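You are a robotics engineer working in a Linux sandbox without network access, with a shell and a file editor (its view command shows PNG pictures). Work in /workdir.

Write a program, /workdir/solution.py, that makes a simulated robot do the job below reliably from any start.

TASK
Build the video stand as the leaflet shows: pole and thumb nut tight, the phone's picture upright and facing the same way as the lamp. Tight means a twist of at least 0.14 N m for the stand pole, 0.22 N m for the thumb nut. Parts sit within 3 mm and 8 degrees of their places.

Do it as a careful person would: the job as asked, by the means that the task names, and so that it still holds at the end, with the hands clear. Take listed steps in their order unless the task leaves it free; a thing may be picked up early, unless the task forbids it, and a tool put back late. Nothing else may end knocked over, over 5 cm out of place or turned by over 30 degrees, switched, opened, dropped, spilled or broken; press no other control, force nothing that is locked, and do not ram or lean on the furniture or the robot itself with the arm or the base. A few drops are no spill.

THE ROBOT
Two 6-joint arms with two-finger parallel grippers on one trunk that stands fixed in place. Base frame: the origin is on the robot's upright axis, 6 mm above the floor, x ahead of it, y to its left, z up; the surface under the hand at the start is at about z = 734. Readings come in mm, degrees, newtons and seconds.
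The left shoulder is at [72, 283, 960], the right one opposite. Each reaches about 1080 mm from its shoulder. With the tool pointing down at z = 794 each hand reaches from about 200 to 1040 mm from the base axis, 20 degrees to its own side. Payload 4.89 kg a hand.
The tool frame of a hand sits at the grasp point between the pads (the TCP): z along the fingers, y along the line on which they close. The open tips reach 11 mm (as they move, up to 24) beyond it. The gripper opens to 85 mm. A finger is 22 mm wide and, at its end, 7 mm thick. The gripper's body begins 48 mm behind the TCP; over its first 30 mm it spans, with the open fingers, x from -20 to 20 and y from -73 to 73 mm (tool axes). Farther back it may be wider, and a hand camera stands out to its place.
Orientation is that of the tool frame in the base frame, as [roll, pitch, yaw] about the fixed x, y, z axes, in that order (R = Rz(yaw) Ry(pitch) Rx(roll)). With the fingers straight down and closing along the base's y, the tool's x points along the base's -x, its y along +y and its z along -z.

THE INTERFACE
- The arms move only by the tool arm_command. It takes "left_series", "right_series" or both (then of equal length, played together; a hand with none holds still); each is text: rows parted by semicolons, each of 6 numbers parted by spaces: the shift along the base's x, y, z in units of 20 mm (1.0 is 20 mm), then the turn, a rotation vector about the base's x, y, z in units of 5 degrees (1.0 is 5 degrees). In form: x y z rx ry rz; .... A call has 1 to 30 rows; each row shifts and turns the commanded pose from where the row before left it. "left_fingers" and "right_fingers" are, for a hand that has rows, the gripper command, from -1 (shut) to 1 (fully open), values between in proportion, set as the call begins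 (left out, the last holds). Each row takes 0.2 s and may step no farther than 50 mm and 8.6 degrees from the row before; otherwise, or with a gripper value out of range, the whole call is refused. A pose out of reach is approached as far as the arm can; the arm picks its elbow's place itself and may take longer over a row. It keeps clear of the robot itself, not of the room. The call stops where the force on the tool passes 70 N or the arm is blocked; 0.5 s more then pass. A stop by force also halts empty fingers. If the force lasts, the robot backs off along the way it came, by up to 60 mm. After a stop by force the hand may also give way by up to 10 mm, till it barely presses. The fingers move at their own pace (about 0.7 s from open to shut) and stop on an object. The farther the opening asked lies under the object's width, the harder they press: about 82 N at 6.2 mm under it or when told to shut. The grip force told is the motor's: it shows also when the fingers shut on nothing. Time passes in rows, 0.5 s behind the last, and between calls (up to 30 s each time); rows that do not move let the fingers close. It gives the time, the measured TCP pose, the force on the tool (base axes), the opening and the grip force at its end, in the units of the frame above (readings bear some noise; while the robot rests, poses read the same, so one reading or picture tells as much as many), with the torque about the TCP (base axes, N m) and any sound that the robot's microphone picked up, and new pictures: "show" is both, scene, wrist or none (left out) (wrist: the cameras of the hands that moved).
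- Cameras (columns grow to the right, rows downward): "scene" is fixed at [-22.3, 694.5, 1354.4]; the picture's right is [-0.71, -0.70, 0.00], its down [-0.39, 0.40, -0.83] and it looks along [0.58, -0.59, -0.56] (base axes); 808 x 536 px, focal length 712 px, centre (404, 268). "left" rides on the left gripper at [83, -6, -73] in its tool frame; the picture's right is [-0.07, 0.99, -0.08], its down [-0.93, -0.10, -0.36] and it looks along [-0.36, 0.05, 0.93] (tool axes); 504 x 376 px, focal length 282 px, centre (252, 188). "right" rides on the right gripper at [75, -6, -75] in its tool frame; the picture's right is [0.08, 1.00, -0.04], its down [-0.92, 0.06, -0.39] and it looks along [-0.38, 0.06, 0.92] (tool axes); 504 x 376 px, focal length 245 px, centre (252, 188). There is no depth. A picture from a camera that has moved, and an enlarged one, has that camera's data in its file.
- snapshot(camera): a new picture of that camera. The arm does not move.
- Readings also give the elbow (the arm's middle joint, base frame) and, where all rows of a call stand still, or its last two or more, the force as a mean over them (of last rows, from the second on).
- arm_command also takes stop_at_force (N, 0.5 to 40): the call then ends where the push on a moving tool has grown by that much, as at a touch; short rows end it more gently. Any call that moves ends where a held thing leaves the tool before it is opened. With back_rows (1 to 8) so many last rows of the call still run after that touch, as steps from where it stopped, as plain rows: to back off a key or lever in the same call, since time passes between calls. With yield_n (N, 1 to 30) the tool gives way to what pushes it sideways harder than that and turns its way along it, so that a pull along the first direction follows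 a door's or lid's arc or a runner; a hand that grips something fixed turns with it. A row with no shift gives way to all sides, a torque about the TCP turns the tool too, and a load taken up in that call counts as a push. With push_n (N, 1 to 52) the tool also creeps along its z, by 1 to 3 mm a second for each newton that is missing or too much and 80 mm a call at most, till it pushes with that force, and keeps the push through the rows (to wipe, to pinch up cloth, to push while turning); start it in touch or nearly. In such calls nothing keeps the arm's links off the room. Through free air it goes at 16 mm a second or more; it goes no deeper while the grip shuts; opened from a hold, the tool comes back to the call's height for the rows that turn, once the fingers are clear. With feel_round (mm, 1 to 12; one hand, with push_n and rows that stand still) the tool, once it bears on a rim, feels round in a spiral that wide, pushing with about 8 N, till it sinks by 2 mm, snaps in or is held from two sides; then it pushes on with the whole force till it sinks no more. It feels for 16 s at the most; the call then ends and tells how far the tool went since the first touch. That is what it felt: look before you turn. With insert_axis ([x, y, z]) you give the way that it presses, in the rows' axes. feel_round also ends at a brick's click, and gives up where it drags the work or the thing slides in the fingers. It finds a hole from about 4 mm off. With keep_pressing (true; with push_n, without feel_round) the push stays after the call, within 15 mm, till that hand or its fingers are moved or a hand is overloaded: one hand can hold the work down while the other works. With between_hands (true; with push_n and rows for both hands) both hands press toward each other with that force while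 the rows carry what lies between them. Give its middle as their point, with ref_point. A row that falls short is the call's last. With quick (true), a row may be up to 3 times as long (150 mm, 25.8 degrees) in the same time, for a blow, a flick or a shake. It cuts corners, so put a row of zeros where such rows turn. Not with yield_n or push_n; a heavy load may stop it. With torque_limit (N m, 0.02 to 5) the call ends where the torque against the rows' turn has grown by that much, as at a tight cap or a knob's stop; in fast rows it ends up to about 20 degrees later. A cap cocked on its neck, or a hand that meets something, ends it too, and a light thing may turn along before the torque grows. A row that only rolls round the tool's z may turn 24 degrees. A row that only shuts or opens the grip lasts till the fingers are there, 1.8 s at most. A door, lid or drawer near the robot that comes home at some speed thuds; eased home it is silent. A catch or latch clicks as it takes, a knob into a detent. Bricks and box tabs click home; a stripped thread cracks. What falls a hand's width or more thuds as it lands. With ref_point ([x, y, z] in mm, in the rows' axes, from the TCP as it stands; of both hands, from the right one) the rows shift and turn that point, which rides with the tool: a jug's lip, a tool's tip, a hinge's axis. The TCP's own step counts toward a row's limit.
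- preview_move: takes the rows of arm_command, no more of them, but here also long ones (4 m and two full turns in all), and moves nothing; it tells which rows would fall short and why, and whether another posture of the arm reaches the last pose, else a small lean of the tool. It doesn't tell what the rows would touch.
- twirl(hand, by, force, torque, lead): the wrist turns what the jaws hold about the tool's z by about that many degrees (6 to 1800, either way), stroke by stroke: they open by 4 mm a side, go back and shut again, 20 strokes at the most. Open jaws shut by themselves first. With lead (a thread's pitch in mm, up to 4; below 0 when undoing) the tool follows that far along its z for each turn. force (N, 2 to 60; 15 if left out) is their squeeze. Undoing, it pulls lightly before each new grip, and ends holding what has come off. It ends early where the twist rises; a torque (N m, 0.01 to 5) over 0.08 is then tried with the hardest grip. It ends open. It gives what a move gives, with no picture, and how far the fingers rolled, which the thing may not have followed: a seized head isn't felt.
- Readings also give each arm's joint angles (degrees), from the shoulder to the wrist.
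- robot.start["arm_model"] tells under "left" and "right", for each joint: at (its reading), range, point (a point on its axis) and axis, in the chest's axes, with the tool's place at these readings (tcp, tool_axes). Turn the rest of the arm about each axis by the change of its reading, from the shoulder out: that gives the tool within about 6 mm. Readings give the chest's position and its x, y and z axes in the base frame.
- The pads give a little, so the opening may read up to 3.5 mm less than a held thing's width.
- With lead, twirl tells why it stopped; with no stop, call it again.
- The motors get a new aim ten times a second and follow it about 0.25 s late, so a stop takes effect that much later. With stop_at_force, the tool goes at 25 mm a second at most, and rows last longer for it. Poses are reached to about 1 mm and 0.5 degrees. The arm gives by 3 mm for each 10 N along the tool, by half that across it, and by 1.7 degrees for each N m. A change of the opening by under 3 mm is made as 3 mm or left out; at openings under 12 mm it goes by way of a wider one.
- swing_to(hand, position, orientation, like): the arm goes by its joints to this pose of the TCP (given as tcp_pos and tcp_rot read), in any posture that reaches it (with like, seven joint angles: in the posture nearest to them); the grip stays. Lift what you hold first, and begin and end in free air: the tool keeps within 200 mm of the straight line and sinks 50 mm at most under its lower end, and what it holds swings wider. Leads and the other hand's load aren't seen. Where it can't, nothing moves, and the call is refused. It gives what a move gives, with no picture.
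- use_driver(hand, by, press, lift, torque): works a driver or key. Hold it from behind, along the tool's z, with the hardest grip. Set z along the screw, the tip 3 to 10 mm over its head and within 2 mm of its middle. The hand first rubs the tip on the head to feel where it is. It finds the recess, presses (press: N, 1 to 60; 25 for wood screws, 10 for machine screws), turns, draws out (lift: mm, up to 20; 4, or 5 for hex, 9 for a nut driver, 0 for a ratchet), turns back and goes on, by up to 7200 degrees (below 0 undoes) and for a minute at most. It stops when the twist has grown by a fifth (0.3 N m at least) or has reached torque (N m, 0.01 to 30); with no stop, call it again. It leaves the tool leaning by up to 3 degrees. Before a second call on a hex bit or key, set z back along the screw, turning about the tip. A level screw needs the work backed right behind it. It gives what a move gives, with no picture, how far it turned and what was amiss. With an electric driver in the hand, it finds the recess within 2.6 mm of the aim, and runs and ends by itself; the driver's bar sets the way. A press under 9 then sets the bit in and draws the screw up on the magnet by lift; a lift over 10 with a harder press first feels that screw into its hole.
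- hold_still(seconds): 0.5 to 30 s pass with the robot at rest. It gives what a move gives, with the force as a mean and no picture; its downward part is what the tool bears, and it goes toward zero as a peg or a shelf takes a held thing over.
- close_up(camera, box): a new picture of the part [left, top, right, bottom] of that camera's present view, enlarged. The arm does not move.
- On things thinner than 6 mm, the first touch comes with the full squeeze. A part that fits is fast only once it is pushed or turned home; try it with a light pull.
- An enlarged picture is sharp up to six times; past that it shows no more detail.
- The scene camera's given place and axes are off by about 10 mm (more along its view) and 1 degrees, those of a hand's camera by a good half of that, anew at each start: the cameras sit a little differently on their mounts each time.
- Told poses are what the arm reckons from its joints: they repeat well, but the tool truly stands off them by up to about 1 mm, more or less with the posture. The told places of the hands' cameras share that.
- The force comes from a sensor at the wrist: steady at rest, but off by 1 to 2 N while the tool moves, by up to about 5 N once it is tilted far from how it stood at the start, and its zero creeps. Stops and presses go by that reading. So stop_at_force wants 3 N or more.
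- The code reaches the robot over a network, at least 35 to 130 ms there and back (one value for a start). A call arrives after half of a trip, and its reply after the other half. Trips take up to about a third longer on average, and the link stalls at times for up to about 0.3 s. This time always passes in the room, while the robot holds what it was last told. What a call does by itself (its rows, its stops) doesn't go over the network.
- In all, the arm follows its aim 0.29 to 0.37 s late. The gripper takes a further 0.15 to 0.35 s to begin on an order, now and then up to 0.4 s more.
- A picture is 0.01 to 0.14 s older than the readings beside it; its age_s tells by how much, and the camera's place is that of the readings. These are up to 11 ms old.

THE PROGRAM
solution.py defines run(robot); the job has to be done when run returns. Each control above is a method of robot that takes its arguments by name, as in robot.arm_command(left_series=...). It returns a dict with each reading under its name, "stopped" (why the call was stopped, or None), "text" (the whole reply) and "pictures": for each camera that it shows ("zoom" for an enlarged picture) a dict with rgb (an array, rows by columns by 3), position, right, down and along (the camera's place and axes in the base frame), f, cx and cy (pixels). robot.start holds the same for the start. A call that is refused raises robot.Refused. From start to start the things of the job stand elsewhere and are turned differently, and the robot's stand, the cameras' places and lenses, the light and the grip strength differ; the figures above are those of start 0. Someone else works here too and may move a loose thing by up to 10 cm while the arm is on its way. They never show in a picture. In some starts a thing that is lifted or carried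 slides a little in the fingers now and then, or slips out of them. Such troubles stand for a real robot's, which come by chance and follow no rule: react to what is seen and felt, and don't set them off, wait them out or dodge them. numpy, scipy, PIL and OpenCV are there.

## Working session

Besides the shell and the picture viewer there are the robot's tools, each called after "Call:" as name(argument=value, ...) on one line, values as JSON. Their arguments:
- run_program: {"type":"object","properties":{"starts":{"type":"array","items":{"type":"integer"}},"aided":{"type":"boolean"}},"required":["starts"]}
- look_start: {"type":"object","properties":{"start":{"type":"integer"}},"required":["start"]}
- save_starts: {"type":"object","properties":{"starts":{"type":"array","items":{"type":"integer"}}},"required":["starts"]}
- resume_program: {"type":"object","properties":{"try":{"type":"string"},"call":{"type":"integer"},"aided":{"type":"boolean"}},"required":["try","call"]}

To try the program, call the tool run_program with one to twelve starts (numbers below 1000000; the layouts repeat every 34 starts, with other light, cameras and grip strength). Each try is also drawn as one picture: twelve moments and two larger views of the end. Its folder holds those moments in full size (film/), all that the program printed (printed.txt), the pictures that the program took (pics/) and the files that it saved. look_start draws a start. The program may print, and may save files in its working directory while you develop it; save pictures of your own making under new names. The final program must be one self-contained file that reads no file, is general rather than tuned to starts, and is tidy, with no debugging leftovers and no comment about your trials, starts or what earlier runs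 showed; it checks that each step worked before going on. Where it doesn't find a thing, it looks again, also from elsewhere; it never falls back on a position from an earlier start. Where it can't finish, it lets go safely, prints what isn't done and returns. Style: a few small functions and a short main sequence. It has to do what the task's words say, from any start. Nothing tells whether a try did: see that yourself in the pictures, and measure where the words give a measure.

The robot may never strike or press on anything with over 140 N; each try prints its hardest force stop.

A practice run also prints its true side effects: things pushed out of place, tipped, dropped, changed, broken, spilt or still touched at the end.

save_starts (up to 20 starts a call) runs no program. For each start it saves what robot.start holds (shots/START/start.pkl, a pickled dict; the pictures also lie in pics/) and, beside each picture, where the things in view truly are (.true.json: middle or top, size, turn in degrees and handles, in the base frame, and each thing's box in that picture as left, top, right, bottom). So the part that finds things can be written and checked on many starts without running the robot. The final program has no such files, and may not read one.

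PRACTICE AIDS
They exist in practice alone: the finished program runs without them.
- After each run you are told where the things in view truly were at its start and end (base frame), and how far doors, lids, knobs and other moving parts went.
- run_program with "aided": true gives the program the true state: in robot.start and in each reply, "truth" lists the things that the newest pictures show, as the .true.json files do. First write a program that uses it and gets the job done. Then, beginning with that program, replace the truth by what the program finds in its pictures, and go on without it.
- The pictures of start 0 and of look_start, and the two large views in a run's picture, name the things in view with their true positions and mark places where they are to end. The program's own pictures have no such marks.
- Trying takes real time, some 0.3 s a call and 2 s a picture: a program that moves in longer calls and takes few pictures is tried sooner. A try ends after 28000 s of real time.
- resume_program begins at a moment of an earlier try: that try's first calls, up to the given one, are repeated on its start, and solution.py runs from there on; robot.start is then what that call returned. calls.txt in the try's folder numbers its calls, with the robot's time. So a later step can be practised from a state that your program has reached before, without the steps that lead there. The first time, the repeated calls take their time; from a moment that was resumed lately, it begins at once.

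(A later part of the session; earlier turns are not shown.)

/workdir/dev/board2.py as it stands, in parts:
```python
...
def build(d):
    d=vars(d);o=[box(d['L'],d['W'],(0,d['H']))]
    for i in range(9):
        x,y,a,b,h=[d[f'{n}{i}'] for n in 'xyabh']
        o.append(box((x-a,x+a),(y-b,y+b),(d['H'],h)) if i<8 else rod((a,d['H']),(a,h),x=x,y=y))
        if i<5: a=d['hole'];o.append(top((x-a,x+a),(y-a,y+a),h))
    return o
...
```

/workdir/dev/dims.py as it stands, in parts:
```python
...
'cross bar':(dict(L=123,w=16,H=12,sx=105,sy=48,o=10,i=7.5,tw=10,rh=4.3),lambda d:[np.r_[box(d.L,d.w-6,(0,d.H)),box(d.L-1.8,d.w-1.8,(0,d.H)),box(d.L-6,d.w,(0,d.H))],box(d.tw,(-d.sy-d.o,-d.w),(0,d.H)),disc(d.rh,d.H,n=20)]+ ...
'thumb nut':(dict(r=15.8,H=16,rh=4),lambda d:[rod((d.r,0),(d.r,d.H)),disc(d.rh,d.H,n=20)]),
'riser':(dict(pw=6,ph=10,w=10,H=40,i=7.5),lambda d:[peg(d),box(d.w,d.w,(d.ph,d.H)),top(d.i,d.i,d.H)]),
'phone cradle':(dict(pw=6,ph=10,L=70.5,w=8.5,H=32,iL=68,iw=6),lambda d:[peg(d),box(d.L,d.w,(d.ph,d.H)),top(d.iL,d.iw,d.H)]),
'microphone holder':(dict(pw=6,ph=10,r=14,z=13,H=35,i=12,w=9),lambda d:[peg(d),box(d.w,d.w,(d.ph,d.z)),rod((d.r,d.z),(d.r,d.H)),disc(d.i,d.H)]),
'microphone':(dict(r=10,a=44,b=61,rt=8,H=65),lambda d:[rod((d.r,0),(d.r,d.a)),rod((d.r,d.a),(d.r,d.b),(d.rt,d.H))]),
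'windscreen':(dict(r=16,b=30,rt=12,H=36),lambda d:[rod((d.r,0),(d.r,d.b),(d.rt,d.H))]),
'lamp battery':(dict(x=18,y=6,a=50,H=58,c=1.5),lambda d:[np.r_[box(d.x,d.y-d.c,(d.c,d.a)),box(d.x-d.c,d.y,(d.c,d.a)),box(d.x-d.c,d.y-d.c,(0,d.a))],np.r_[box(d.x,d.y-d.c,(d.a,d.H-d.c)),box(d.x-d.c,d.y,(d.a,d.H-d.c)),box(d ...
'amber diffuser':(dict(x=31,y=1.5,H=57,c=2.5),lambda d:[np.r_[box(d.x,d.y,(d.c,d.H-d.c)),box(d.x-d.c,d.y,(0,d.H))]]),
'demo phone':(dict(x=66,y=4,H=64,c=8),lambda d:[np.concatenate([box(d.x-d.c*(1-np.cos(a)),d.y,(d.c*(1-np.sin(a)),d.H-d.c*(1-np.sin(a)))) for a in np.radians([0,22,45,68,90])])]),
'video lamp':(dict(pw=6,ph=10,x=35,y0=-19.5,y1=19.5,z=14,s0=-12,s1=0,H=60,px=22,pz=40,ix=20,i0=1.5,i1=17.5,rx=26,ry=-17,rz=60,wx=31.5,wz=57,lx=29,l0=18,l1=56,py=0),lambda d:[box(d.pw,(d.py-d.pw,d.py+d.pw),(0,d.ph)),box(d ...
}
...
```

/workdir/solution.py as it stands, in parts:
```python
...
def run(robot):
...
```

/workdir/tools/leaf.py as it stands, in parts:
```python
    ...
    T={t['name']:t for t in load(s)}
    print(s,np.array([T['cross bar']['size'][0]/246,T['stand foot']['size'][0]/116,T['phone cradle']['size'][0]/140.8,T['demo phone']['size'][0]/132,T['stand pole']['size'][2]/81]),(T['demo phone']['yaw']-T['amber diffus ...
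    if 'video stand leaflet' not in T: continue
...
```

View /workdir/view/a.png

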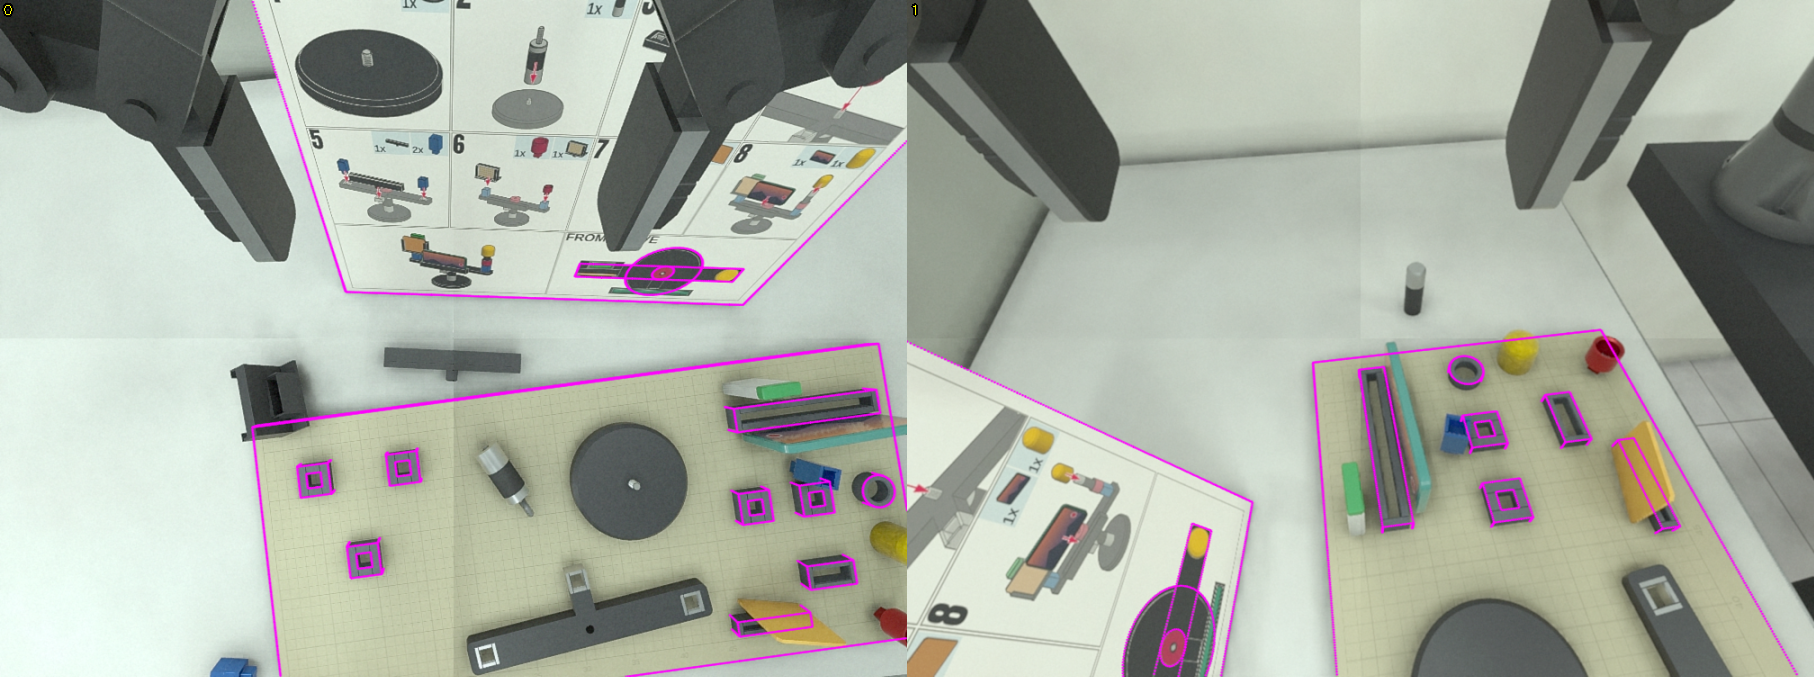

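```bash
mkdir -p /workdir/src; cd /workdir
cat > src/a_geometry.py <<'E'
"""Builds the live video stand in the order of its leaflet.

The hand cameras find each part by matching a model of it to their pictures. Grips and paths are chosen for their
clearance, a part is measured again in the hand above its seat, and every step is checked by camera or by force.
Lengths are in mm, angles in degrees and forces in N; a pose is a 4 x 4 matrix, in the base frame unless said.
"""
from dataclasses import dataclass, replace
from functools import cached_property, lru_cache
from itertools import product

import cv2
import numpy as np
from numpy.linalg import inv, norm
from scipy import ndimage
from scipy.spatial import ConvexHull, KDTree
from scipy.spatial.transform import Rotation


class Setback(Exception):
    """A step did not go as planned."""


# ---------------------------------------------------------------- geometry

X, Y, Z = np.eye(3)


def pose(shift=(0, 0, 0), turn=(0, 0, 0)):
    matrix = np.eye(4)
    matrix[:3, :3] = cv2.Rodrigues(np.radians(turn))[0]
    matrix[:3, 3] = shift
    return matrix


def put(frame, points):
    return points @ frame[:3, :3].T + frame[:3, 3]


def unit(vectors):
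    return vectors / (norm(vectors, axis=-1, keepdims=True) + 1e-12)


def turn_between(start, end):
    """The rotation vector that turns one pose into the other."""
    return Rotation.from_matrix(end[:3, :3] @ start[:3, :3].T).as_rotvec(degrees=True)


def angle_between(a, b):
    return np.degrees(np.arccos(np.clip(unit(a) @ unit(b), -1, 1)))


def turned(frame, turn, pivot):
    return pose(pivot, turn) @ pose(-pivot) @ frame


def line(start, end, step=45):
    """Poses on the straight way to the end, each within one row of the one before."""
    shift, turn = end[:3, 3] - start[:3, 3], turn_between(start, end)
    count = int(max(norm(shift) / step, norm(turn) / 8)) + 1
    return [pose(shift * t) @ turned(start, turn * t, start[:3, 3]) for t in np.arange(1, count + 1) / count]


def thinned(items, most):
    return items if len(items) <= most else items[np.linspace(0, len(items) - 1, most).astype(int)]


def box(x, y, z, at=(0, 0)):
    """The corners of a box; x and y are half widths or ranges, z is a range."""
    spans = [(-span, span) if np.isscalar(span) else span for span in (x, y, z)]
    return np.array(list(product(*spans)), float) + (*at, 0)


def rod(*rings, at=(0, 0)):
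    """The corners of a round body, from rings of (radius, height)."""
    a = np.linspace(0, 2 * np.pi, 4 * int(2.5 * np.sqrt(rings[0][0])), endpoint=False)
    return np.vstack([np.c_[r * np.cos(a), r * np.sin(a), z + 0 * a] for r, z in rings]) + (*at, 0)


def patch(x, y, z, at=(0, 0)):
    return box(x, y, (z - 0.01, z + 0.02), at)


def spot(radius, z, at=(0, 0)):
    return rod((radius, z - 0.01), (radius, z + 0.02), at=at)


class Shape:
    """A body made of convex solids, each given as (colour, corners)."""

    def __init__(self, *solids):
        self.colours = [colour for colour, _ in solids]
        self.hulls = [ConvexHull(corners) for _, corners in solids]
        self.steps = [np.clip(np.ptp(corners, axis=0).max() / 60, 1.5, 6) for _, corners in solids]
        planes = [np.unique(hull.equations.round(5), axis=0) for hull in self.hulls]
        self.planes = np.vstack(planes)
        self.firsts = np.cumsum([0] + [len(p) for p in planes[:-1]])
        self.corners = np.vstack([corners for _, corners in solids])
        self.middle = (self.corners.min(0) + self.corners.max(0)) / 2
        self.radius = norm(self.corners - self.middle, axis=1).max()

    @cached_property
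    def edges(self):
        """Samples along the edges: point, tangent and the normals of the two faces that meet there."""
        samples = []
        for hull, step in zip(self.hulls, self.steps):
            for (face, k), other in np.ndenumerate(hull.neighbors):
                normals = hull.equations[[face, other], :3]
                a, b = hull.points[np.delete(hull.simplices[face], k)]
                if other > face and normals[0] @ normals[1] < 0.9999 and norm(b - a) > 0.3:
                    count = max(1, round(norm(b - a) / step))
                    samples += [(a + (b - a) * (i + 0.5) / count, unit(b - a), *normals) for i in range(count)]
        return np.array(samples)

    @cached_property
    def skin(self):
        """Samples of the outer faces: points, normals and colours."""
        random, samples, colours = np.random.default_rng(0), [], []
        for hull, step, colour in zip(self.hulls, self.steps, self.colours):
            a, b, c = hull.points[hull.simplices.T]
            areas = norm(np.cross(b - a, c - a), axis=1)
            faces = random.choice(len(areas), int(hull.area / step ** 2 / 3), p=areas / areas.sum())
            points = np.einsum("nk,nkj->nj", random.dirichlet((1, 1, 1), len(faces)), hull.points[hull.simplices[faces]])
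            samples.append(np.c_[points, hull.equations[faces, :3]])
            colours += [colour] * len(faces)
        points, normals = np.hsplit(np.vstack(samples), 2)
        outer = self.gap(points + 0.005 * normals) > 0
        return points[outer], normals[outer], np.array(colours)[outer]

    @cached_property
    def cloud(self):
        """Evenly spread points that stand for the body in clearance checks."""
        points = np.vstack([self.corners, self.edges[:, 0], self.skin[0]])
        return points[np.unique((points / 3).round(), axis=0, return_index=True)[1]]

    def gap(self, points):
        """How far each point lies outside the body."""
        heights = self.planes[:, :3] @ points.T + self.planes[:, 3:]
        return np.min([rows.max(0) for rows in np.split(heights, self.firsts[1:])], axis=0)

    def hides(self, points, eye):
        """Whether the body lies between each point and the eye."""
        near = points @ self.planes[:, :3].T + self.planes[:, 3]
        drop = near - (self.planes[:, :3] @ eye + self.planes[:, 3]) + 1e-9
        crossing = near / drop
        enters = np.maximum.reduceat(np.where(drop > 0, crossing, 0), self.firsts, axis=1)
        leaves = np.minimum.reduceat(np.where(drop < 0, crossing, 1), self.firsts, axis=1)
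        return (enters < leaves).any(1)

    def seen_edges(self, eye, most):
        """Points and tangents of the outline and the creases that show from the eye."""
        points, _, left, right = self.edges.transpose(1, 0, 2)
        a, b = ((eye - points) * left).sum(1) > 0, ((eye - points) * right).sum(1) > 0
        edges = thinned(self.edges[(a != b) | (a & ((left * right).sum(1) < 0.6))], most)
        edges = edges[~self.hides(edges[:, 0] + 0.1 * (edges[:, 2] + edges[:, 3]), eye)]
        return edges[:, 0], edges[:, 1]

    def seen_skin(self, eye, most):
        """Points and colours of the faces that show from the eye."""
        points, normals, colours = self.skin
        facing = thinned(np.flatnonzero((unit(eye - points) * normals).sum(1) > 0.3), most)
        facing = facing[~self.hides(points[facing] + 0.1 * normals[facing], eye)]
        return points[facing], colours[facing]


E
cat > src/b_parts.py <<'E'
# ---------------------------------------------------------------- the parts
# Each model has its origin under its middle or peg, z up and -y to the front. All of a set share one size factor.

DARK, PALE, BEIGE, BLUE, RED, AMBER, YELLOW, GREEN, TEAL, ANY = range(10)
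ROUND = 15      # the step in which a round part's turn about its own axis is tried
BOARD_HALF, BOARD_TOP = np.array([330, 150]), 12
PEG = box(5.9, 5.9, (0, 11))
BAR_SOCKETS = (-105, 0), (105, 0), (0, -48)
BOARD_SOCKETS = (-268, 90), (-178, 90), (-228, 5), (168, 5), (230, 5)


@dataclass(frozen=True)
class Grip:
    point: tuple            # lies between the pads
    width: float
    yaws: tuple             # lines on which the fingers may close; 0 is the part's x
    depths: tuple           # how far the tips may reach past the point, best first
    squeeze: float = 8      # how far under the width the fingers are told to go


@dataclass(frozen=True)
class Kind:
    shape: Shape                # the colour of its first solid is what the search goes by
    symmetry: int = 360         # the turn about z after which it looks the same
    rests: tuple = ((0, 0),)    # the tilts about x and y in which it lies still
    grips: tuple = ()
    depth: float = 0            # how far it sinks into or over its seat
    torque: float = 0           # N m to screw it tight with, if it has a thread


def rounded(x, y, z, radius):
    """A plate in the x-z plane with round corners."""
    cuts = radius * (1 - np.sin(np.radians([0, 30, 60, 90])))
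    return np.vstack([box(x - a, y, (z[0] + b, z[1] - b)) for a, b in zip(cuts, cuts[::-1])])


ALL_ROUND = tuple(range(0, 180, ROUND))
ON_ANY_SIDE = (0, 0), (90, 0), (180, 0)

BOARD = Kind(Shape(
    (BEIGE, box(*BOARD_HALF, (0, BOARD_TOP))), (ANY, rod((16, 12), (16, 24), at=(292, 5))),
    (ANY, box(23.5, 11.6, (12, 24), (232, -70))), (ANY, box(72.6, 11.8, (12, 26), (232, 94))),
    (ANY, box(36.5, 7, (12, 24), (168, -110))), *[(ANY, box(15.5, 15.5, (12, 23.5), at)) for at in BOARD_SOCKETS],
    *[(ANY, patch(7.3, 7.3, 23.5, at)) for at in BOARD_SOCKETS]))
LEAFLET = Kind(Shape(
    (DARK, spot(34.2, 0, (105.5, 45.4))), (DARK, patch(77.6, 9.4, 0.02, (100.5, 45.4))),
    (RED, spot(9.7, 0.04, (105.5, 45.4))), (YELLOW, spot(9.7, 0.04, (167.5, 45.4))),
    (PALE, box(210, (0, 297), (-2, 0)))), rests=((60, 0),))
FOOT = Kind(Shape(
    (DARK, rod((58, 2), (58, 12), (54, 16))), (ANY, rod((4, 16), (4, 26), (3, 28)))), ROUND)
POLE = Kind(Shape(
    (DARK, rod((13.1, 22), (13.1, 50))), (PALE, rod((13, 0), (13, 22))), (PALE, rod((13, 50), (13, 58), (12, 59))),
    (ANY, rod((4, 59), (4, 80), (3, 81)))), ROUND, ((0, 0), (90, 0)),
    (Grip((0, 0, 38), 26, ALL_ROUND, (12, 6, 2)),), depth=12, torque=0.24)
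BAR = Kind(Shape(
    (DARK, rounded(123, (0, 12), (-16, 16), 6)[:, [0, 2, 1]]), (DARK, box(10, (-38, -16), (0, 12))),
    (ANY, box(10, (-58, -38), (0, 12))), (ANY, spot(4.2, 12)),
    *[(ANY, patch(half, half, 12, at)) for at in BAR_SOCKETS for half in (10, 7.2)]),
    grips=tuple(Grip((x, 0, 6), 32, (90,), (4,)) for x in (26, -26, 45, -45)), depth=22)
NUT = Kind(Shape(
    (RED, rod((15.9, 4), (15.9, 16))), (RED, rod((10, 0), (10, 4))), (ANY, spot(4.3, 16))), ROUND, ON_ANY_SIDE,
    (Grip((0, 0, 10), 31, ALL_ROUND, (7, 4, 1)),), depth=10, torque=0.33)
RISER = Kind(Shape(
    (BLUE, box(10, 10, (11, 39.5))), (BLUE, PEG), (ANY, patch(7.25, 7.25, 39.5))), 90, ON_ANY_SIDE,
    (Grip((0, 0, 28), 20, (0, 90), (10, 5, 1)),), depth=11)
CRADLE = Kind(Shape(
    (DARK, box(70.4, 8.55, (11, 31.6))), (DARK, PEG), (DARK, patch(67.8, 6, 31.6))), 180, ON_ANY_SIDE,
    tuple(Grip((x, 0, 21.3), width, (yaw,), (8, 4)) for x, width, yaw in [(0, 17.1, 90), (25, 17.1, 90), (-25, 17.1, 90)]),
    depth=11)
HOLDER = Kind(Shape(
    (RED, rod((14, 14), (14, 35))), (RED, box(5.9, 5.9, (0, 14))), (ANY, spot(11.9, 35))), 90, ON_ANY_SIDE,
    (Grip((0, 0, 25), 28, ALL_ROUND, (9, 5, 2)),), depth=11)
LAMP = Kind(Shape(
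    (DARK, box(21, (6, 23.7), (14, 40))), (DARK, box(35, 6, (14, 60))), (DARK, box(35, (-13, 23.7), (11, 14))),
    (DARK, PEG), (DARK, patch(19.6, (7.4, 22.5), 40)), (PALE, box(29.3, (-6.02, -5.99), (17.5, 57.5))),
    *[(DARK, box(4, (-13, -10.5), (14, 60), (x, 0))) for x in (31, -31)],
    *[(DARK, box(1.7, (-10.5, -6), (14, 58), (x, 0))) for x in (33.3, -33.3)]),
    rests=((0, 0), (21, 0), (-31, 0), (93, 0), (-90, 0), (-131, 0), (180, 0), (0, 21), (0, -21), (0, 90), (0, -90)),
    grips=(Grip((0, 0, 40), 70, (0,), (10, 5, 0)), Grip((0, 0, 52), 12, (90,), (9,))), depth=11)
MICROPHONE = Kind(Shape(
    (DARK, rod((10, 1), (10, 44))), (PALE, rod((10, 44), (10, 62), (8, 65)))), ROUND, ON_ANY_SIDE,
    (Grip((0, 0, 48), 20, ALL_ROUND, (10, 5, 1)),), depth=18)
BATTERY = Kind(Shape(
    (GREEN, np.r_[box(17.7, 5, (50, 57)), box(16.7, 6, (50, 57)), box(16.7, 5, (50, 58))]),
    (PALE, np.r_[box(17.7, 5, (0, 50)), box(16.7, 6, (0, 50))])), 180, (*ON_ANY_SIDE, (0, 90)),
    (Grip((0, 0, 50), 35.4, (0,), (3,)),), depth=26)
DIFFUSER = Kind(Shape(
    (AMBER, np.r_[box(31, 1.5, (3, 54)), box(28, 1.5, (0, 57))])), 180, ((0, 0), (90, 0)),
    (Grip((0, 0, 51), 3, (90,), (3,)),), depth=46)
WINDSCREEN = Kind(Shape(
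    (YELLOW, rod((16.5, 0), (16.5, 29), (13, 34), (6, 37)))), ROUND, ON_ANY_SIDE,
    (Grip((0, 0, 25), 33, ALL_ROUND, (8, 4), squeeze=4),), depth=20)
PHONE = Kind(Shape(
    (TEAL, rounded(66, 4.2, (0, 64), 7)), (ANY, box(62, (-4.22, -4.19), (3, 61)))), 180, ((0, 0), (90, 0), (-90, 0)),
    (Grip((0, 0, 50), 8.4, (90,), (10,), squeeze=4),), depth=17)


@dataclass(eq=False)
class Thing:
    name: str
    kind: Kind
    parent: "Thing" = None      # what it is fitted to
    seat: tuple = None          # where its origin then lies on that
    play: int = 360             # the step of the turns about z in which it may sit there
    pose: np.ndarray = None     # None while its place is not known
    size: float = 1.0
    fitted: bool = False

    @property
    def shape(self):
        return self.kind.shape

    @property
    def frame(self):
        """Takes points of the model to the base frame."""
        return self.pose * (self.size, self.size, self.size, 1)

    @property
    def middle(self):
        return put(self.frame, self.shape.middle)

    def seats(self):
        """All poses in which it sits properly on its parent."""
        return [self.parent.pose @ pose(np.multiply(self.seat, self.size), Z * turn) for turn in range(0, 360, self.play)]


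def kit():
    """The parts in the leaflet's order."""
    foot = Thing("stand foot", FOOT, fitted=True)
    pole = Thing("stand pole", POLE, foot, (0, 0, 16), ROUND)
    bar = Thing("cross bar", BAR, pole, (0, 0, 59), ROUND)
    nut = Thing("thumb nut", NUT, pole, (0, 0, 71), ROUND)
    lamp_riser = Thing("lamp's riser", RISER, bar, (*BAR_SOCKETS[0], 1), 90)
    mic_riser = Thing("microphone's riser", RISER, bar, (*BAR_SOCKETS[1], 1), 90)
    cradle = Thing("phone cradle", CRADLE, bar, (*BAR_SOCKETS[2], 1), 180)
    holder = Thing("microphone holder", HOLDER, mic_riser, (0, 0, 28.5), 90)
    lamp = Thing("video lamp", LAMP, lamp_riser, (0, 0, 28.5))
    microphone = Thing("microphone", MICROPHONE, holder, (0, 0, 17), ROUND)
    diffuser = Thing("amber diffuser", DIFFUSER, lamp, (0, -8.2, 14), 180)
    battery = Thing("lamp battery", BATTERY, lamp, (0, 15, 14), 180)
    windscreen = Thing("windscreen", WINDSCREEN, microphone, (0, 0, 45), ROUND)
    phone = Thing("demo phone", PHONE, cradle, (0, 0, 14.5))
    return [foot, pole, bar, nut, lamp_riser, mic_riser, cradle, holder, lamp, microphone, diffuser, battery,
            windscreen, phone]


E
cat > src/c_arm.py <<'E'
# ---------------------------------------------------------------- the arms

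OPEN = 85
LINK_RADIUS = 62


def tip_reach(opening):
    """How far the finger tips reach beyond the TCP; they swing forward as they shut."""
    return np.sqrt(57 ** 2 - (opening / 2 - 5.2) ** 2) - 32.3


@lru_cache(maxsize=None)
def hand_shape(*openings):
    """The room that the hand takes, in the tool frame, as its fingers move between these openings."""
    def finger(opening):
        y, z = opening / 2, tip_reach(opening)
        return [np.r_[box(11, (y, y + 7), (z - 38, z - 3)), box(8, (y, y + 7), (z - 38, z))],
                box(8, (y + 7, y + 14), (z - 38, z - 5)),
                np.r_[box(20, (y + 1, y + 18), (z - 52, z - 36)), box(15, (y + 1, y + 34), (z - 58, z - 42)),
                      box(20, (y / 3, 57 + y / 2), (-90, -66))]]
    links = [np.vstack(corners) for corners in zip(*map(finger, openings))]
    body = [box(22, 44, (-100, -46)), rod((42, -310), (42, -96))[::4], box((-58, -30), 22, (-122, -76)),
            box((64, 106), 25, (-122, -74)), box((30, 80), 15, (-130, -102))]
    return Shape(*[(DARK, corners) for corners in links + [link * (1, -1, 1) for link in links] + body])


def camera_pose(picture):
    axes = np.array([picture["right"], picture["down"], picture["along"]]).T
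    return pose(picture["position"], Rotation.from_matrix(axes).as_rotvec(degrees=True))


class Arm:
    def __init__(self, robot, side):
        start = robot.start
        self.robot, self.side, self.sign = robot, side, 1 if side == "left" else -1
        self.model = {key: np.array(value, float) for key, value in start["arm_model"][side].items()}
        self.chest = pose(start["chest position"])
        self.aim = None             # the commanded pose, from which the next rows count
        self.read(start)
        self.mount = inv(self.tool) @ camera_pose(start["pictures"][side])
        self.focal = start["pictures"][side]["f"]
        self.mount_error = np.eye(4)
        self.white = np.ones(3)     # the camera's colour cast
        self.load = None            # the thing in the fingers
        self.hold = None            # its pose in the tool frame

    def read(self, reply):
        position, angles, joints, force, self.opening = (reply[f"{self.side}_{key}"] for key in (
            "tcp_pos", "tcp_rot", "joint angles", "wrist_force", "opening"))
        self.tool = pose(position, Rotation.from_euler("xyz", angles, degrees=True).as_rotvec(degrees=True))
        self.joints, self.force = np.array(joints), np.array(force)
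        if self.aim is None or reply["stopped"] or not self.near(self.aim):
            self.aim = self.tool
        return reply

    def near(self, goal):
        return norm(goal[:3, 3] - self.tool[:3, 3]) < 4 and norm(turn_between(self.tool, goal)) < 2

    def follow(self, poses, opening=None, **options):
        """Runs the tool through these poses, a row each."""
        if opening is not None:
            options[f"{self.side}_fingers"] = float(np.clip(2 * opening / OPEN - 1, -1, 1))
        for first in range(0, len(poses), 30):
            part = poses[first:first + 30]
            rows = [np.r_[(b[:3, 3] - a[:3, 3]) / 20, turn_between(a, b) / 5] for a, b in zip([self.aim] + part, part)]
            series = "; ".join(" ".join(f"{value:.5f}" for value in row) for row in rows)
            self.aim = part[-1]
            reply = self.read(self.robot.arm_command(**{f"{self.side}_series": series}, **options))
            if self.aim is not part[-1]:
                break
        return reply

    def move(self, goal, step=45, **options):
        return self.follow(line(self.aim, goal, step) + [goal], **options)

    def fingers(self, opening):
        return self.follow([self.aim], opening)

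    def forward(self, joints):
        """The tool's pose, and a point on each joint's axis with that axis."""
        frame, points, axes = self.chest, [], []
        for point, axis, angle in zip(self.model["point"], self.model["axis"], joints - self.model["at"]):
            points.append(put(frame, point))
            axes.append(frame[:3, :3] @ axis)
            joint = pose(point, axis * angle)
            joint[:3, 3] -= joint[:3, :3] @ point
            frame = frame @ joint
        tool = frame @ pose(self.model["tcp"])
        tool[:3, :3] = tool[:3, :3] @ self.model["tool_axes"].T
        return tool, np.array(points), np.array(axes)

    def solve(self, goal, seed=None):
        """Joint angles that reach the goal in the arm's usual posture, well within their ranges, or None."""
        joints = np.array(self.model["at"] if seed is None else seed)
        for _ in range(25):
            tool, points, axes = self.forward(joints)
            error = np.r_[goal[:3, 3] - tool[:3, 3], 300 * cv2.Rodrigues(goal[:3, :3] @ tool[:3, :3].T)[0][:, 0]]
            if norm(error) < 1:
                if seed is None:
                    joints[6] = (joints[6] + 180) % 360 - 180
                low, high = self.model["range"].T
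                within = ((joints > low + 7) & (joints < high - 7)) | (low == high)
                return joints if within.all() and 20 < joints[5] < 160 and 15 < joints[3] < 148 else None
            jacobian = np.r_[np.cross(axes, tool[:3, 3] - points).T, 300 * axes.T]
            step = np.degrees(np.linalg.solve(jacobian.T @ jacobian + 10 * np.eye(7), jacobian.T @ error))
            joints += step * min(1, 30 / np.abs(step).max())
        return None

    def links(self, joints):
        """Centres of balls that cover the arm from the shoulder to the wrist."""
        _, points, axes = self.forward(joints)
        shoulder, elbow, wrist, knuckle = points[[1, 3, 4, 5]]
        beside = elbow + axes[1] * ((shoulder - elbow) @ axes[1])
        chain = [shoulder, beside, elbow, wrist, knuckle, points[6] + axes[6] * ((knuckle - points[6]) @ axes[6])]
        return np.vstack([np.linspace(a, b, int(norm(b - a) / 45) + 2) for a, b in zip(chain, chain[1:])])


E
cat > src/d_vision.py <<'E'
# ---------------------------------------------------------------- seeing

PICTURE = np.array([504, 376])
DIRECTIONS = 8


def ramp(value, low, high):
    return np.clip((value - low) / (high - low), 0, 1)


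def colour_cast(image):
    """The colour of grey in a picture: that of its bright pixels, the yellowish ones aside."""
    pixels = image.reshape(-1, 3)[::7] + 1.0
    pixels = pixels[(pixels.sum(1) > np.median(pixels.sum(1)) * 0.8) & (pixels.max(1) < 250)]
    blueness = pixels[:, 2] / pixels.sum(1)
    grey = pixels[blueness > np.percentile(blueness, 60)]
    return np.median(grey / grey.mean(1, keepdims=True), axis=0)


def joined(first, second):
    """Two tiles one above the other, evened out in brightness along their seam."""
    gain = np.sqrt(np.median((first[-1].sum(1) + 1.0) / (second[0].sum(1) + 1.0)))
    return np.vstack([first / gain, second * gain])


class View:
    """A hand camera's picture, with the camera's place and both hands as they stood."""

    def __init__(self, arm, picture, image, distance, hands):
        self.arm, self.hands = arm, hands
        self.told, self.focal = camera_pose(picture), picture["f"]
        self.centre = np.array([picture["cx"], picture["cy"]]) - 0.5
        self.image = (image / arm.white).astype(np.float32)
        self.grain = distance / self.focal      # mm for each pixel
        self.nudge = np.zeros(3)                # what is left of the camera's error in this one picture
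        self.blurred = lru_cache(maxsize=3)(lambda sigma: cv2.GaussianBlur(self.image, (0, 0), sigma))

    @property
    def pose(self):
        return self.told @ self.arm.mount_error @ pose(self.nudge)

    @property
    def eye(self):
        return self.pose[:3, 3]

    def project(self, points):
        local = put(inv(self.pose), points)
        return local[..., :2] / np.maximum(local[..., 2:], 1) * self.focal + self.centre

    def frames(self, pixels):
        return ((pixels > 2) & (pixels < np.array(self.image.shape[1::-1]) - 3)).all(-1)

    def shows(self, points, others):
        """Whether the points are in the picture and not behind a hand or one of the other things."""
        shown, eye = self.frames(self.project(points)), self.eye
        rays = unit(points - eye)
        for shape, frame in self.hands + [(thing.shape, thing.frame) for thing in others]:
            middle = put(frame, shape.middle) - eye
            passing = shown & (middle @ middle - (rays @ middle) ** 2 < shape.radius ** 2)
            if passing.any():
                shown[passing] = ~shape.hides(put(inv(frame), (points - 1.5 * rays)[passing]), put(inv(frame), eye))
        return shown

    @cached_property
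    def clear(self):
        """The pixels that the hands leave free."""
        rows, columns = np.mgrid[4:self.image.shape[0]:8, 4:self.image.shape[1]:8]
        rays = np.c_[(np.c_[columns.ravel(), rows.ravel()] - self.centre) / self.focal, np.ones(rows.size)]
        free = self.shows(put(self.pose, rays * self.grain * self.focal), []).reshape(rows.shape)
        return cv2.resize(cv2.erode(free.astype(np.uint8), np.ones((3, 3))), self.image.shape[1::-1]) > 0

    @cached_property
    def colours(self):
        """For each of the parts' colours, how well each pixel has it, from 0 to 1."""
        image = self.blurred(0.8)
        hue, saturation, value = cv2.split(cv2.cvtColor(image + 4, cv2.COLOR_RGB2HSV))
        value = value / np.percentile(value[::4, ::4], 85)

        def tint(middle, spread, least):
            off = np.abs((hue - middle + 180) % 360 - 180)
            return ramp(off, spread + 4, spread) * ramp(saturation, least - 0.06, least + 0.04) * ramp(value, 0.08, 0.16)
        tints = [tint(220, 20, 0.45), tint(0, 18, 0.5), tint(33, 9, 0.5), tint(52, 9, 0.5), tint(130, 22, 0.35),
                 tint(172, 18, 0.3)]
        plain = 1 - np.max(tints, axis=0)
        beige = tint(45, 30, 0.13) * ramp(value, 0.3, 0.45) * plain
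        return np.stack([ramp(value, 0.6, 0.42) * plain, ramp(value, 0.25, 0.4) * plain, beige, *tints]).astype(np.float16)

    @cached_property
    def evidence(self):
        """The colour maps and, after them, a map for each direction of how near an edge is; from -100 to 100."""
        image = self.blurred(max(0.8, 0.5 / self.grain))
        slope_x, slope_y = (cv2.Sobel(image, cv2.CV_32F, *order, scale=0.25) for order in ((1, 0), (0, 1)))
        scale, width = max(1, 0.6 / self.grain) / (image.mean(2) + 40), 2 * round(1.5 / self.grain) + 1
        maps = list(self.colours)
        for angle in np.arange(DIRECTIONS) * np.pi / DIRECTIONS:
            slope = cv2.addWeighted(slope_x, np.cos(angle), slope_y, np.sin(angle), 0)
            power = np.einsum("ijk,ijk->ij", slope, slope)
            aligned = power / (np.einsum("ijk,ijk->ij", slope_x, slope_x) + np.einsum("ijk,ijk->ij", slope_y, slope_y) + 1)
            strength = aligned ** 3 * power / (power + (0.2 / scale) ** 2)
            maps.append(cv2.blur(cv2.dilate(strength, np.ones((width, width))), (width, width)))
        return np.stack([((layer * 200 - 100) * self.clear).astype(np.int8) for layer in maps])

    def sample(self, layers, pixels):
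        columns, rows = np.moveaxis(pixels.round().astype(int), -1, 0)
        _, height, width = self.evidence.shape
        return self.evidence[layers, rows.clip(0, height - 1), columns.clip(0, width - 1)] * self.frames(pixels)

    def nearest_edges(self, points, tangents, reach):
        """For points on a model's edges: the way across the edge, how far off the pictured edge is, and its weight."""
        reach = max(reach, 3 * self.grain)
        across, steps = unit(np.cross(tangents, points - self.eye)), np.linspace(-reach, reach, 25)
        pixels = self.project(points[:, None] + across[:, None] * steps[:, None]).astype(np.float32)
        stride = reach / 12 / self.grain
        profile = cv2.remap(self.blurred(max(0.7, round(0.6 * stride, 1))), pixels, None, cv2.INTER_CUBIC,
                            borderMode=cv2.BORDER_REPLICATE)
        slope = norm(profile[:, 2:] - profile[:, :-2], axis=2) / min(1, stride)
        before, here, after = slope[:, :-2], slope[:, 1:-1], slope[:, 2:]
        contrast = (here / (profile[:, 2:-2].mean(2) + 40)) ** 2
        weights = ((here >= before) & (here > after)) * contrast / (contrast + 0.04)
        weights *= np.exp(-(1.6 * steps[2:-2] / reach) ** 2)
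        best = np.arange(len(points)), weights.argmax(1)
        between = np.clip(0.5 * (before - after)[best] / ((before - 2 * here + after)[best] - 1e-6), -1, 1)
        return across, steps[best[1] + 2] + between * reach / 12, weights[best]

    def outline(self, thing, others, reach):
        """The thing's edge points that show here, with what nearest_edges tells about them."""
        points, tangents = thing.shape.seen_edges(put(inv(thing.frame), self.eye), 900)
        points, tangents = put(thing.frame, points), tangents @ thing.pose[:3, :3].T
        shown = self.shows(points, [other for other in others if other.name != thing.name])
        if not shown.any():
            return np.zeros((0, 3)), np.zeros((0, 3)), np.zeros(0), np.zeros(0)
        return (points[shown], *self.nearest_edges(points[shown], tangents[shown], reach))

    def covers(self, thing):
        """The share of the thing that lies within the picture."""
        return self.frames(self.project(put(thing.frame, thinned(thing.shape.cloud, 80)))).mean()


def fit(groups, views, others, reaches, calibrate=False):
    """Moves each group of things as one until their edges lie on the pictured ones, in ever finer rounds.

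    With calibrate, the cameras' mounts and the size of the first thing are found as well.
    """
    arms = list(dict.fromkeys(view.arm for view in views))
    sizes = [6] * len(groups) + [3] * len(views) + [6] * len(arms) + [1]
    keys = [id(item) for item in (*groups, *views, *arms)] + ["size"]
    slots = dict(zip(keys, np.split(np.arange(sum(sizes)), np.cumsum(sizes))))

    def motion(points, across, pivot):
        return np.c_[across, np.radians(np.cross(points - pivot, across))]

    for reach in reaches:
        blocks, offsets, weights = [np.zeros((0, sum(sizes)))], [[]], [[]]
        for view, group in product(views, groups):
            for thing in filter(view.covers, group):
                points, across, offset, weight = view.outline(thing, others, reach)
                block, axes = np.zeros((len(points), sum(sizes))), view.pose[:3, :3]
                block[:, slots[id(group)]] = motion(points, across, group[0].middle)
                block[:, slots[id(view)]] = -across @ axes
                if calibrate:
                    block[:, slots[id(view.arm)]] = -motion(points, across, view.eye) @ np.kron(np.eye(2), axes)
                    block[:, -1] = (thing is groups[0][0]) * (across * (points - thing.pose[:3, 3])).sum(1) / 300
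                blocks.append(block), offsets.append(offset), weights.append(weight)
        stiffness, pull = np.full(sum(sizes), 0.02), np.zeros(sum(sizes))
        for view in views:
            stiffness[slots[id(view)]], pull[slots[id(view)]] = 8, -8 * view.nudge
        step = robust_step(np.vstack(blocks), np.concatenate(offsets), np.concatenate(weights), stiffness, pull, reach)
        for group in groups:
            (shift, turn), pivot = step[slots[id(group)]].reshape(2, 3), group[0].middle
            for thing in group:
                thing.pose = pose(shift) @ turned(thing.pose, turn, pivot)
        for view in views:
            view.nudge = view.nudge + step[slots[id(view)]]
        for arm in arms:
            arm.mount_error = arm.mount_error @ pose(*step[slots[id(arm)]].reshape(2, 3))
        groups[0][0].size *= 1 + step[-1] / 300
    scores = [likeness(group[0], views, others) for group in groups]
    for view in views:
        view.nudge = np.zeros(3)
    return scores


def robust_step(jacobian, offsets, weights, stiffness, pull, reach):
    """Damped least squares that pays less and less heed to stray offsets."""
    step = np.zeros(len(stiffness))
    for spread in (0.8, 0.5, 0.3, 0.25, 0.25):
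        weighted = jacobian.T * weights / (1 + ((offsets - jacobian @ step) / (spread * reach)) ** 2) ** 2
        step = np.linalg.solve(weighted @ jacobian + np.diag(stiffness), weighted @ offsets + pull)
    return step


def likeness(thing, views, others):
    """How well the pictures bear out the thing's pose, by its edges and colours, from 0 to 1."""
    edges, colours = [], []
    others = [other for other in others if other.name != thing.name]
    for view in views:
        if view.covers(thing):
            edges += list(view.outline(thing, others, 1.5)[3])
            points, expected = thing.shape.seen_skin(put(inv(thing.frame), view.eye), 300)
            points = put(thing.frame, points)
            shown = view.shows(points, others) & (expected != ANY)
            columns, rows = view.project(points[shown]).round().astype(int).T
            colours += list(view.colours[expected[shown], rows, columns].astype(float))
    return np.sqrt(np.mean(edges)) * np.mean(colours) if min(len(edges), len(colours)) > 15 else 0.0


def blobs(colour, views, grid, others):
    """Clumps of grid points that have the colour from all sides and belong to no known thing, largest first."""
    points = grid.reshape(-1, 3)
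    left = np.arange(len(points))
    agree, differ = np.zeros(len(points)), np.zeros(len(points))
    for view in views:
        votes = view.sample(colour, view.project(points[left]))
        agree[left] += votes > 0
        differ[left] += votes < 0
        left = left[differ[left] <= len(views) / 4]
    left = left[(agree[left] >= min(3, len(views))) & (agree[left] >= 3 * differ[left])]
    for thing in others:
        close = left[norm(points[left] - thing.middle, axis=1) < thing.shape.radius + 5]
        if {colour, ANY} & set(thing.shape.colours) or thing.kind is LEAFLET:
            margin = 12 if thing.kind is LEAFLET else 3
            left = np.setdiff1d(left, close[thing.shape.gap(put(inv(thing.frame), points[close])) < margin])
    labels = ndimage.label(np.isin(np.arange(len(points)), left).reshape(grid.shape[:3]))[0].ravel()[left]
    return sorted((points[left[labels == label]] for label in np.unique(labels)), key=len, reverse=True)


def attitudes(kind):
    """The ways in which a thing of this kind may be turned as it lies."""
    for tilt in kind.rests:
        upright = tilt[0] % 180 == 0 and tilt[1] == 0
        for yaw in range(0, kind.symmetry if upright else 360, 5 if kind.shape.radius > 65 else ROUND):
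            yield pose(turn=Z * yaw) @ pose(turn=(*tilt, 0))


def guesses(thing, views, blob):
    """Poses that put the thing's first solid in the blob, those that match the pictures best first."""
    anchor, middle, ranked = thing.shape.hulls[0].points.mean(0) * thing.size, blob.mean(0), []
    places = thinned(blob, 400)
    shifts = [view.project(places) - view.project(middle) for view in views]
    for attitude in attitudes(thing.kind):
        guess, score = replace(thing, pose=pose(middle) @ attitude @ pose(-anchor)), 0
        for view, shift in zip(views, shifts):
            eye = put(inv(guess.frame), view.eye)
            (edges, tangents), (skin, colours) = thing.shape.seen_edges(eye, 110), thing.shape.seen_skin(eye, 70)
            pixels = view.project(put(guess.frame, edges))
            along = view.project(put(guess.frame, edges + tangents)) - pixels
            layers = ANY + np.round(np.arctan2(along[:, 0], -along[:, 1]) / np.pi * DIRECTIONS).astype(int) % DIRECTIONS
            for layer, at in (layers, pixels), (colours[colours != ANY], view.project(put(guess.frame, skin[colours != ANY]))):
                score = score + view.sample(layer, at + shift[:, None]).sum(1) / max(1, len(layer))
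        ranked.append((score.max(), pose(places[score.argmax()] - middle) @ guess.pose))
    return sorted(ranked, key=lambda item: -item[0])


E
python3 -c "
import glob
exec(''.join(open(f).read() for f in sorted(glob.glob('/workdir/src/*.py'))))
import time
for t in kit()+[Thing('b',BOARD),Thing('l',LEAFLET)]:
    t0=time.time();print(t.name,len(t.shape.edges),len(t.shape.skin[0]),len(t.shape.cloud),len(t.shape.planes),round(t.shape.radius),round(time.time()-t0,2))
print(len(hand_shape(85).planes),len(hand_shape(20,35).planes),len(hand_shape(85).cloud))
"
```

```text
stand foot 1284 2307 1819 196 59 0.04
stand pole 2268 936 649 192 43 0.04
cross bar 1192 1087 996 88 127 0.02
thumb nut 612 458 330 90 18 0.02
lamp's riser 352 534 282 18 24 0.01
microphone's riser 352 534 282 18 24 0.0
phone cradle 656 770 790 18 73 0.01
microphone holder 876 542 430 78 22 0.02
video lamp 1940 2545 1552 60 50 0.03
microphone 1344 654 539 88 34 0.02
amber diffuser 324 1144 537 10 40 0.01
lamp battery 618 916 564 28 34 0.01
windscreen 1360 738 615 122 25 0.02
demo phone 772 1471 1235 24 71 0.01
b 3312 7161 6840 126 363 0.06
l 1200 2984 3160 130 257 0.03
92 106 8054
```

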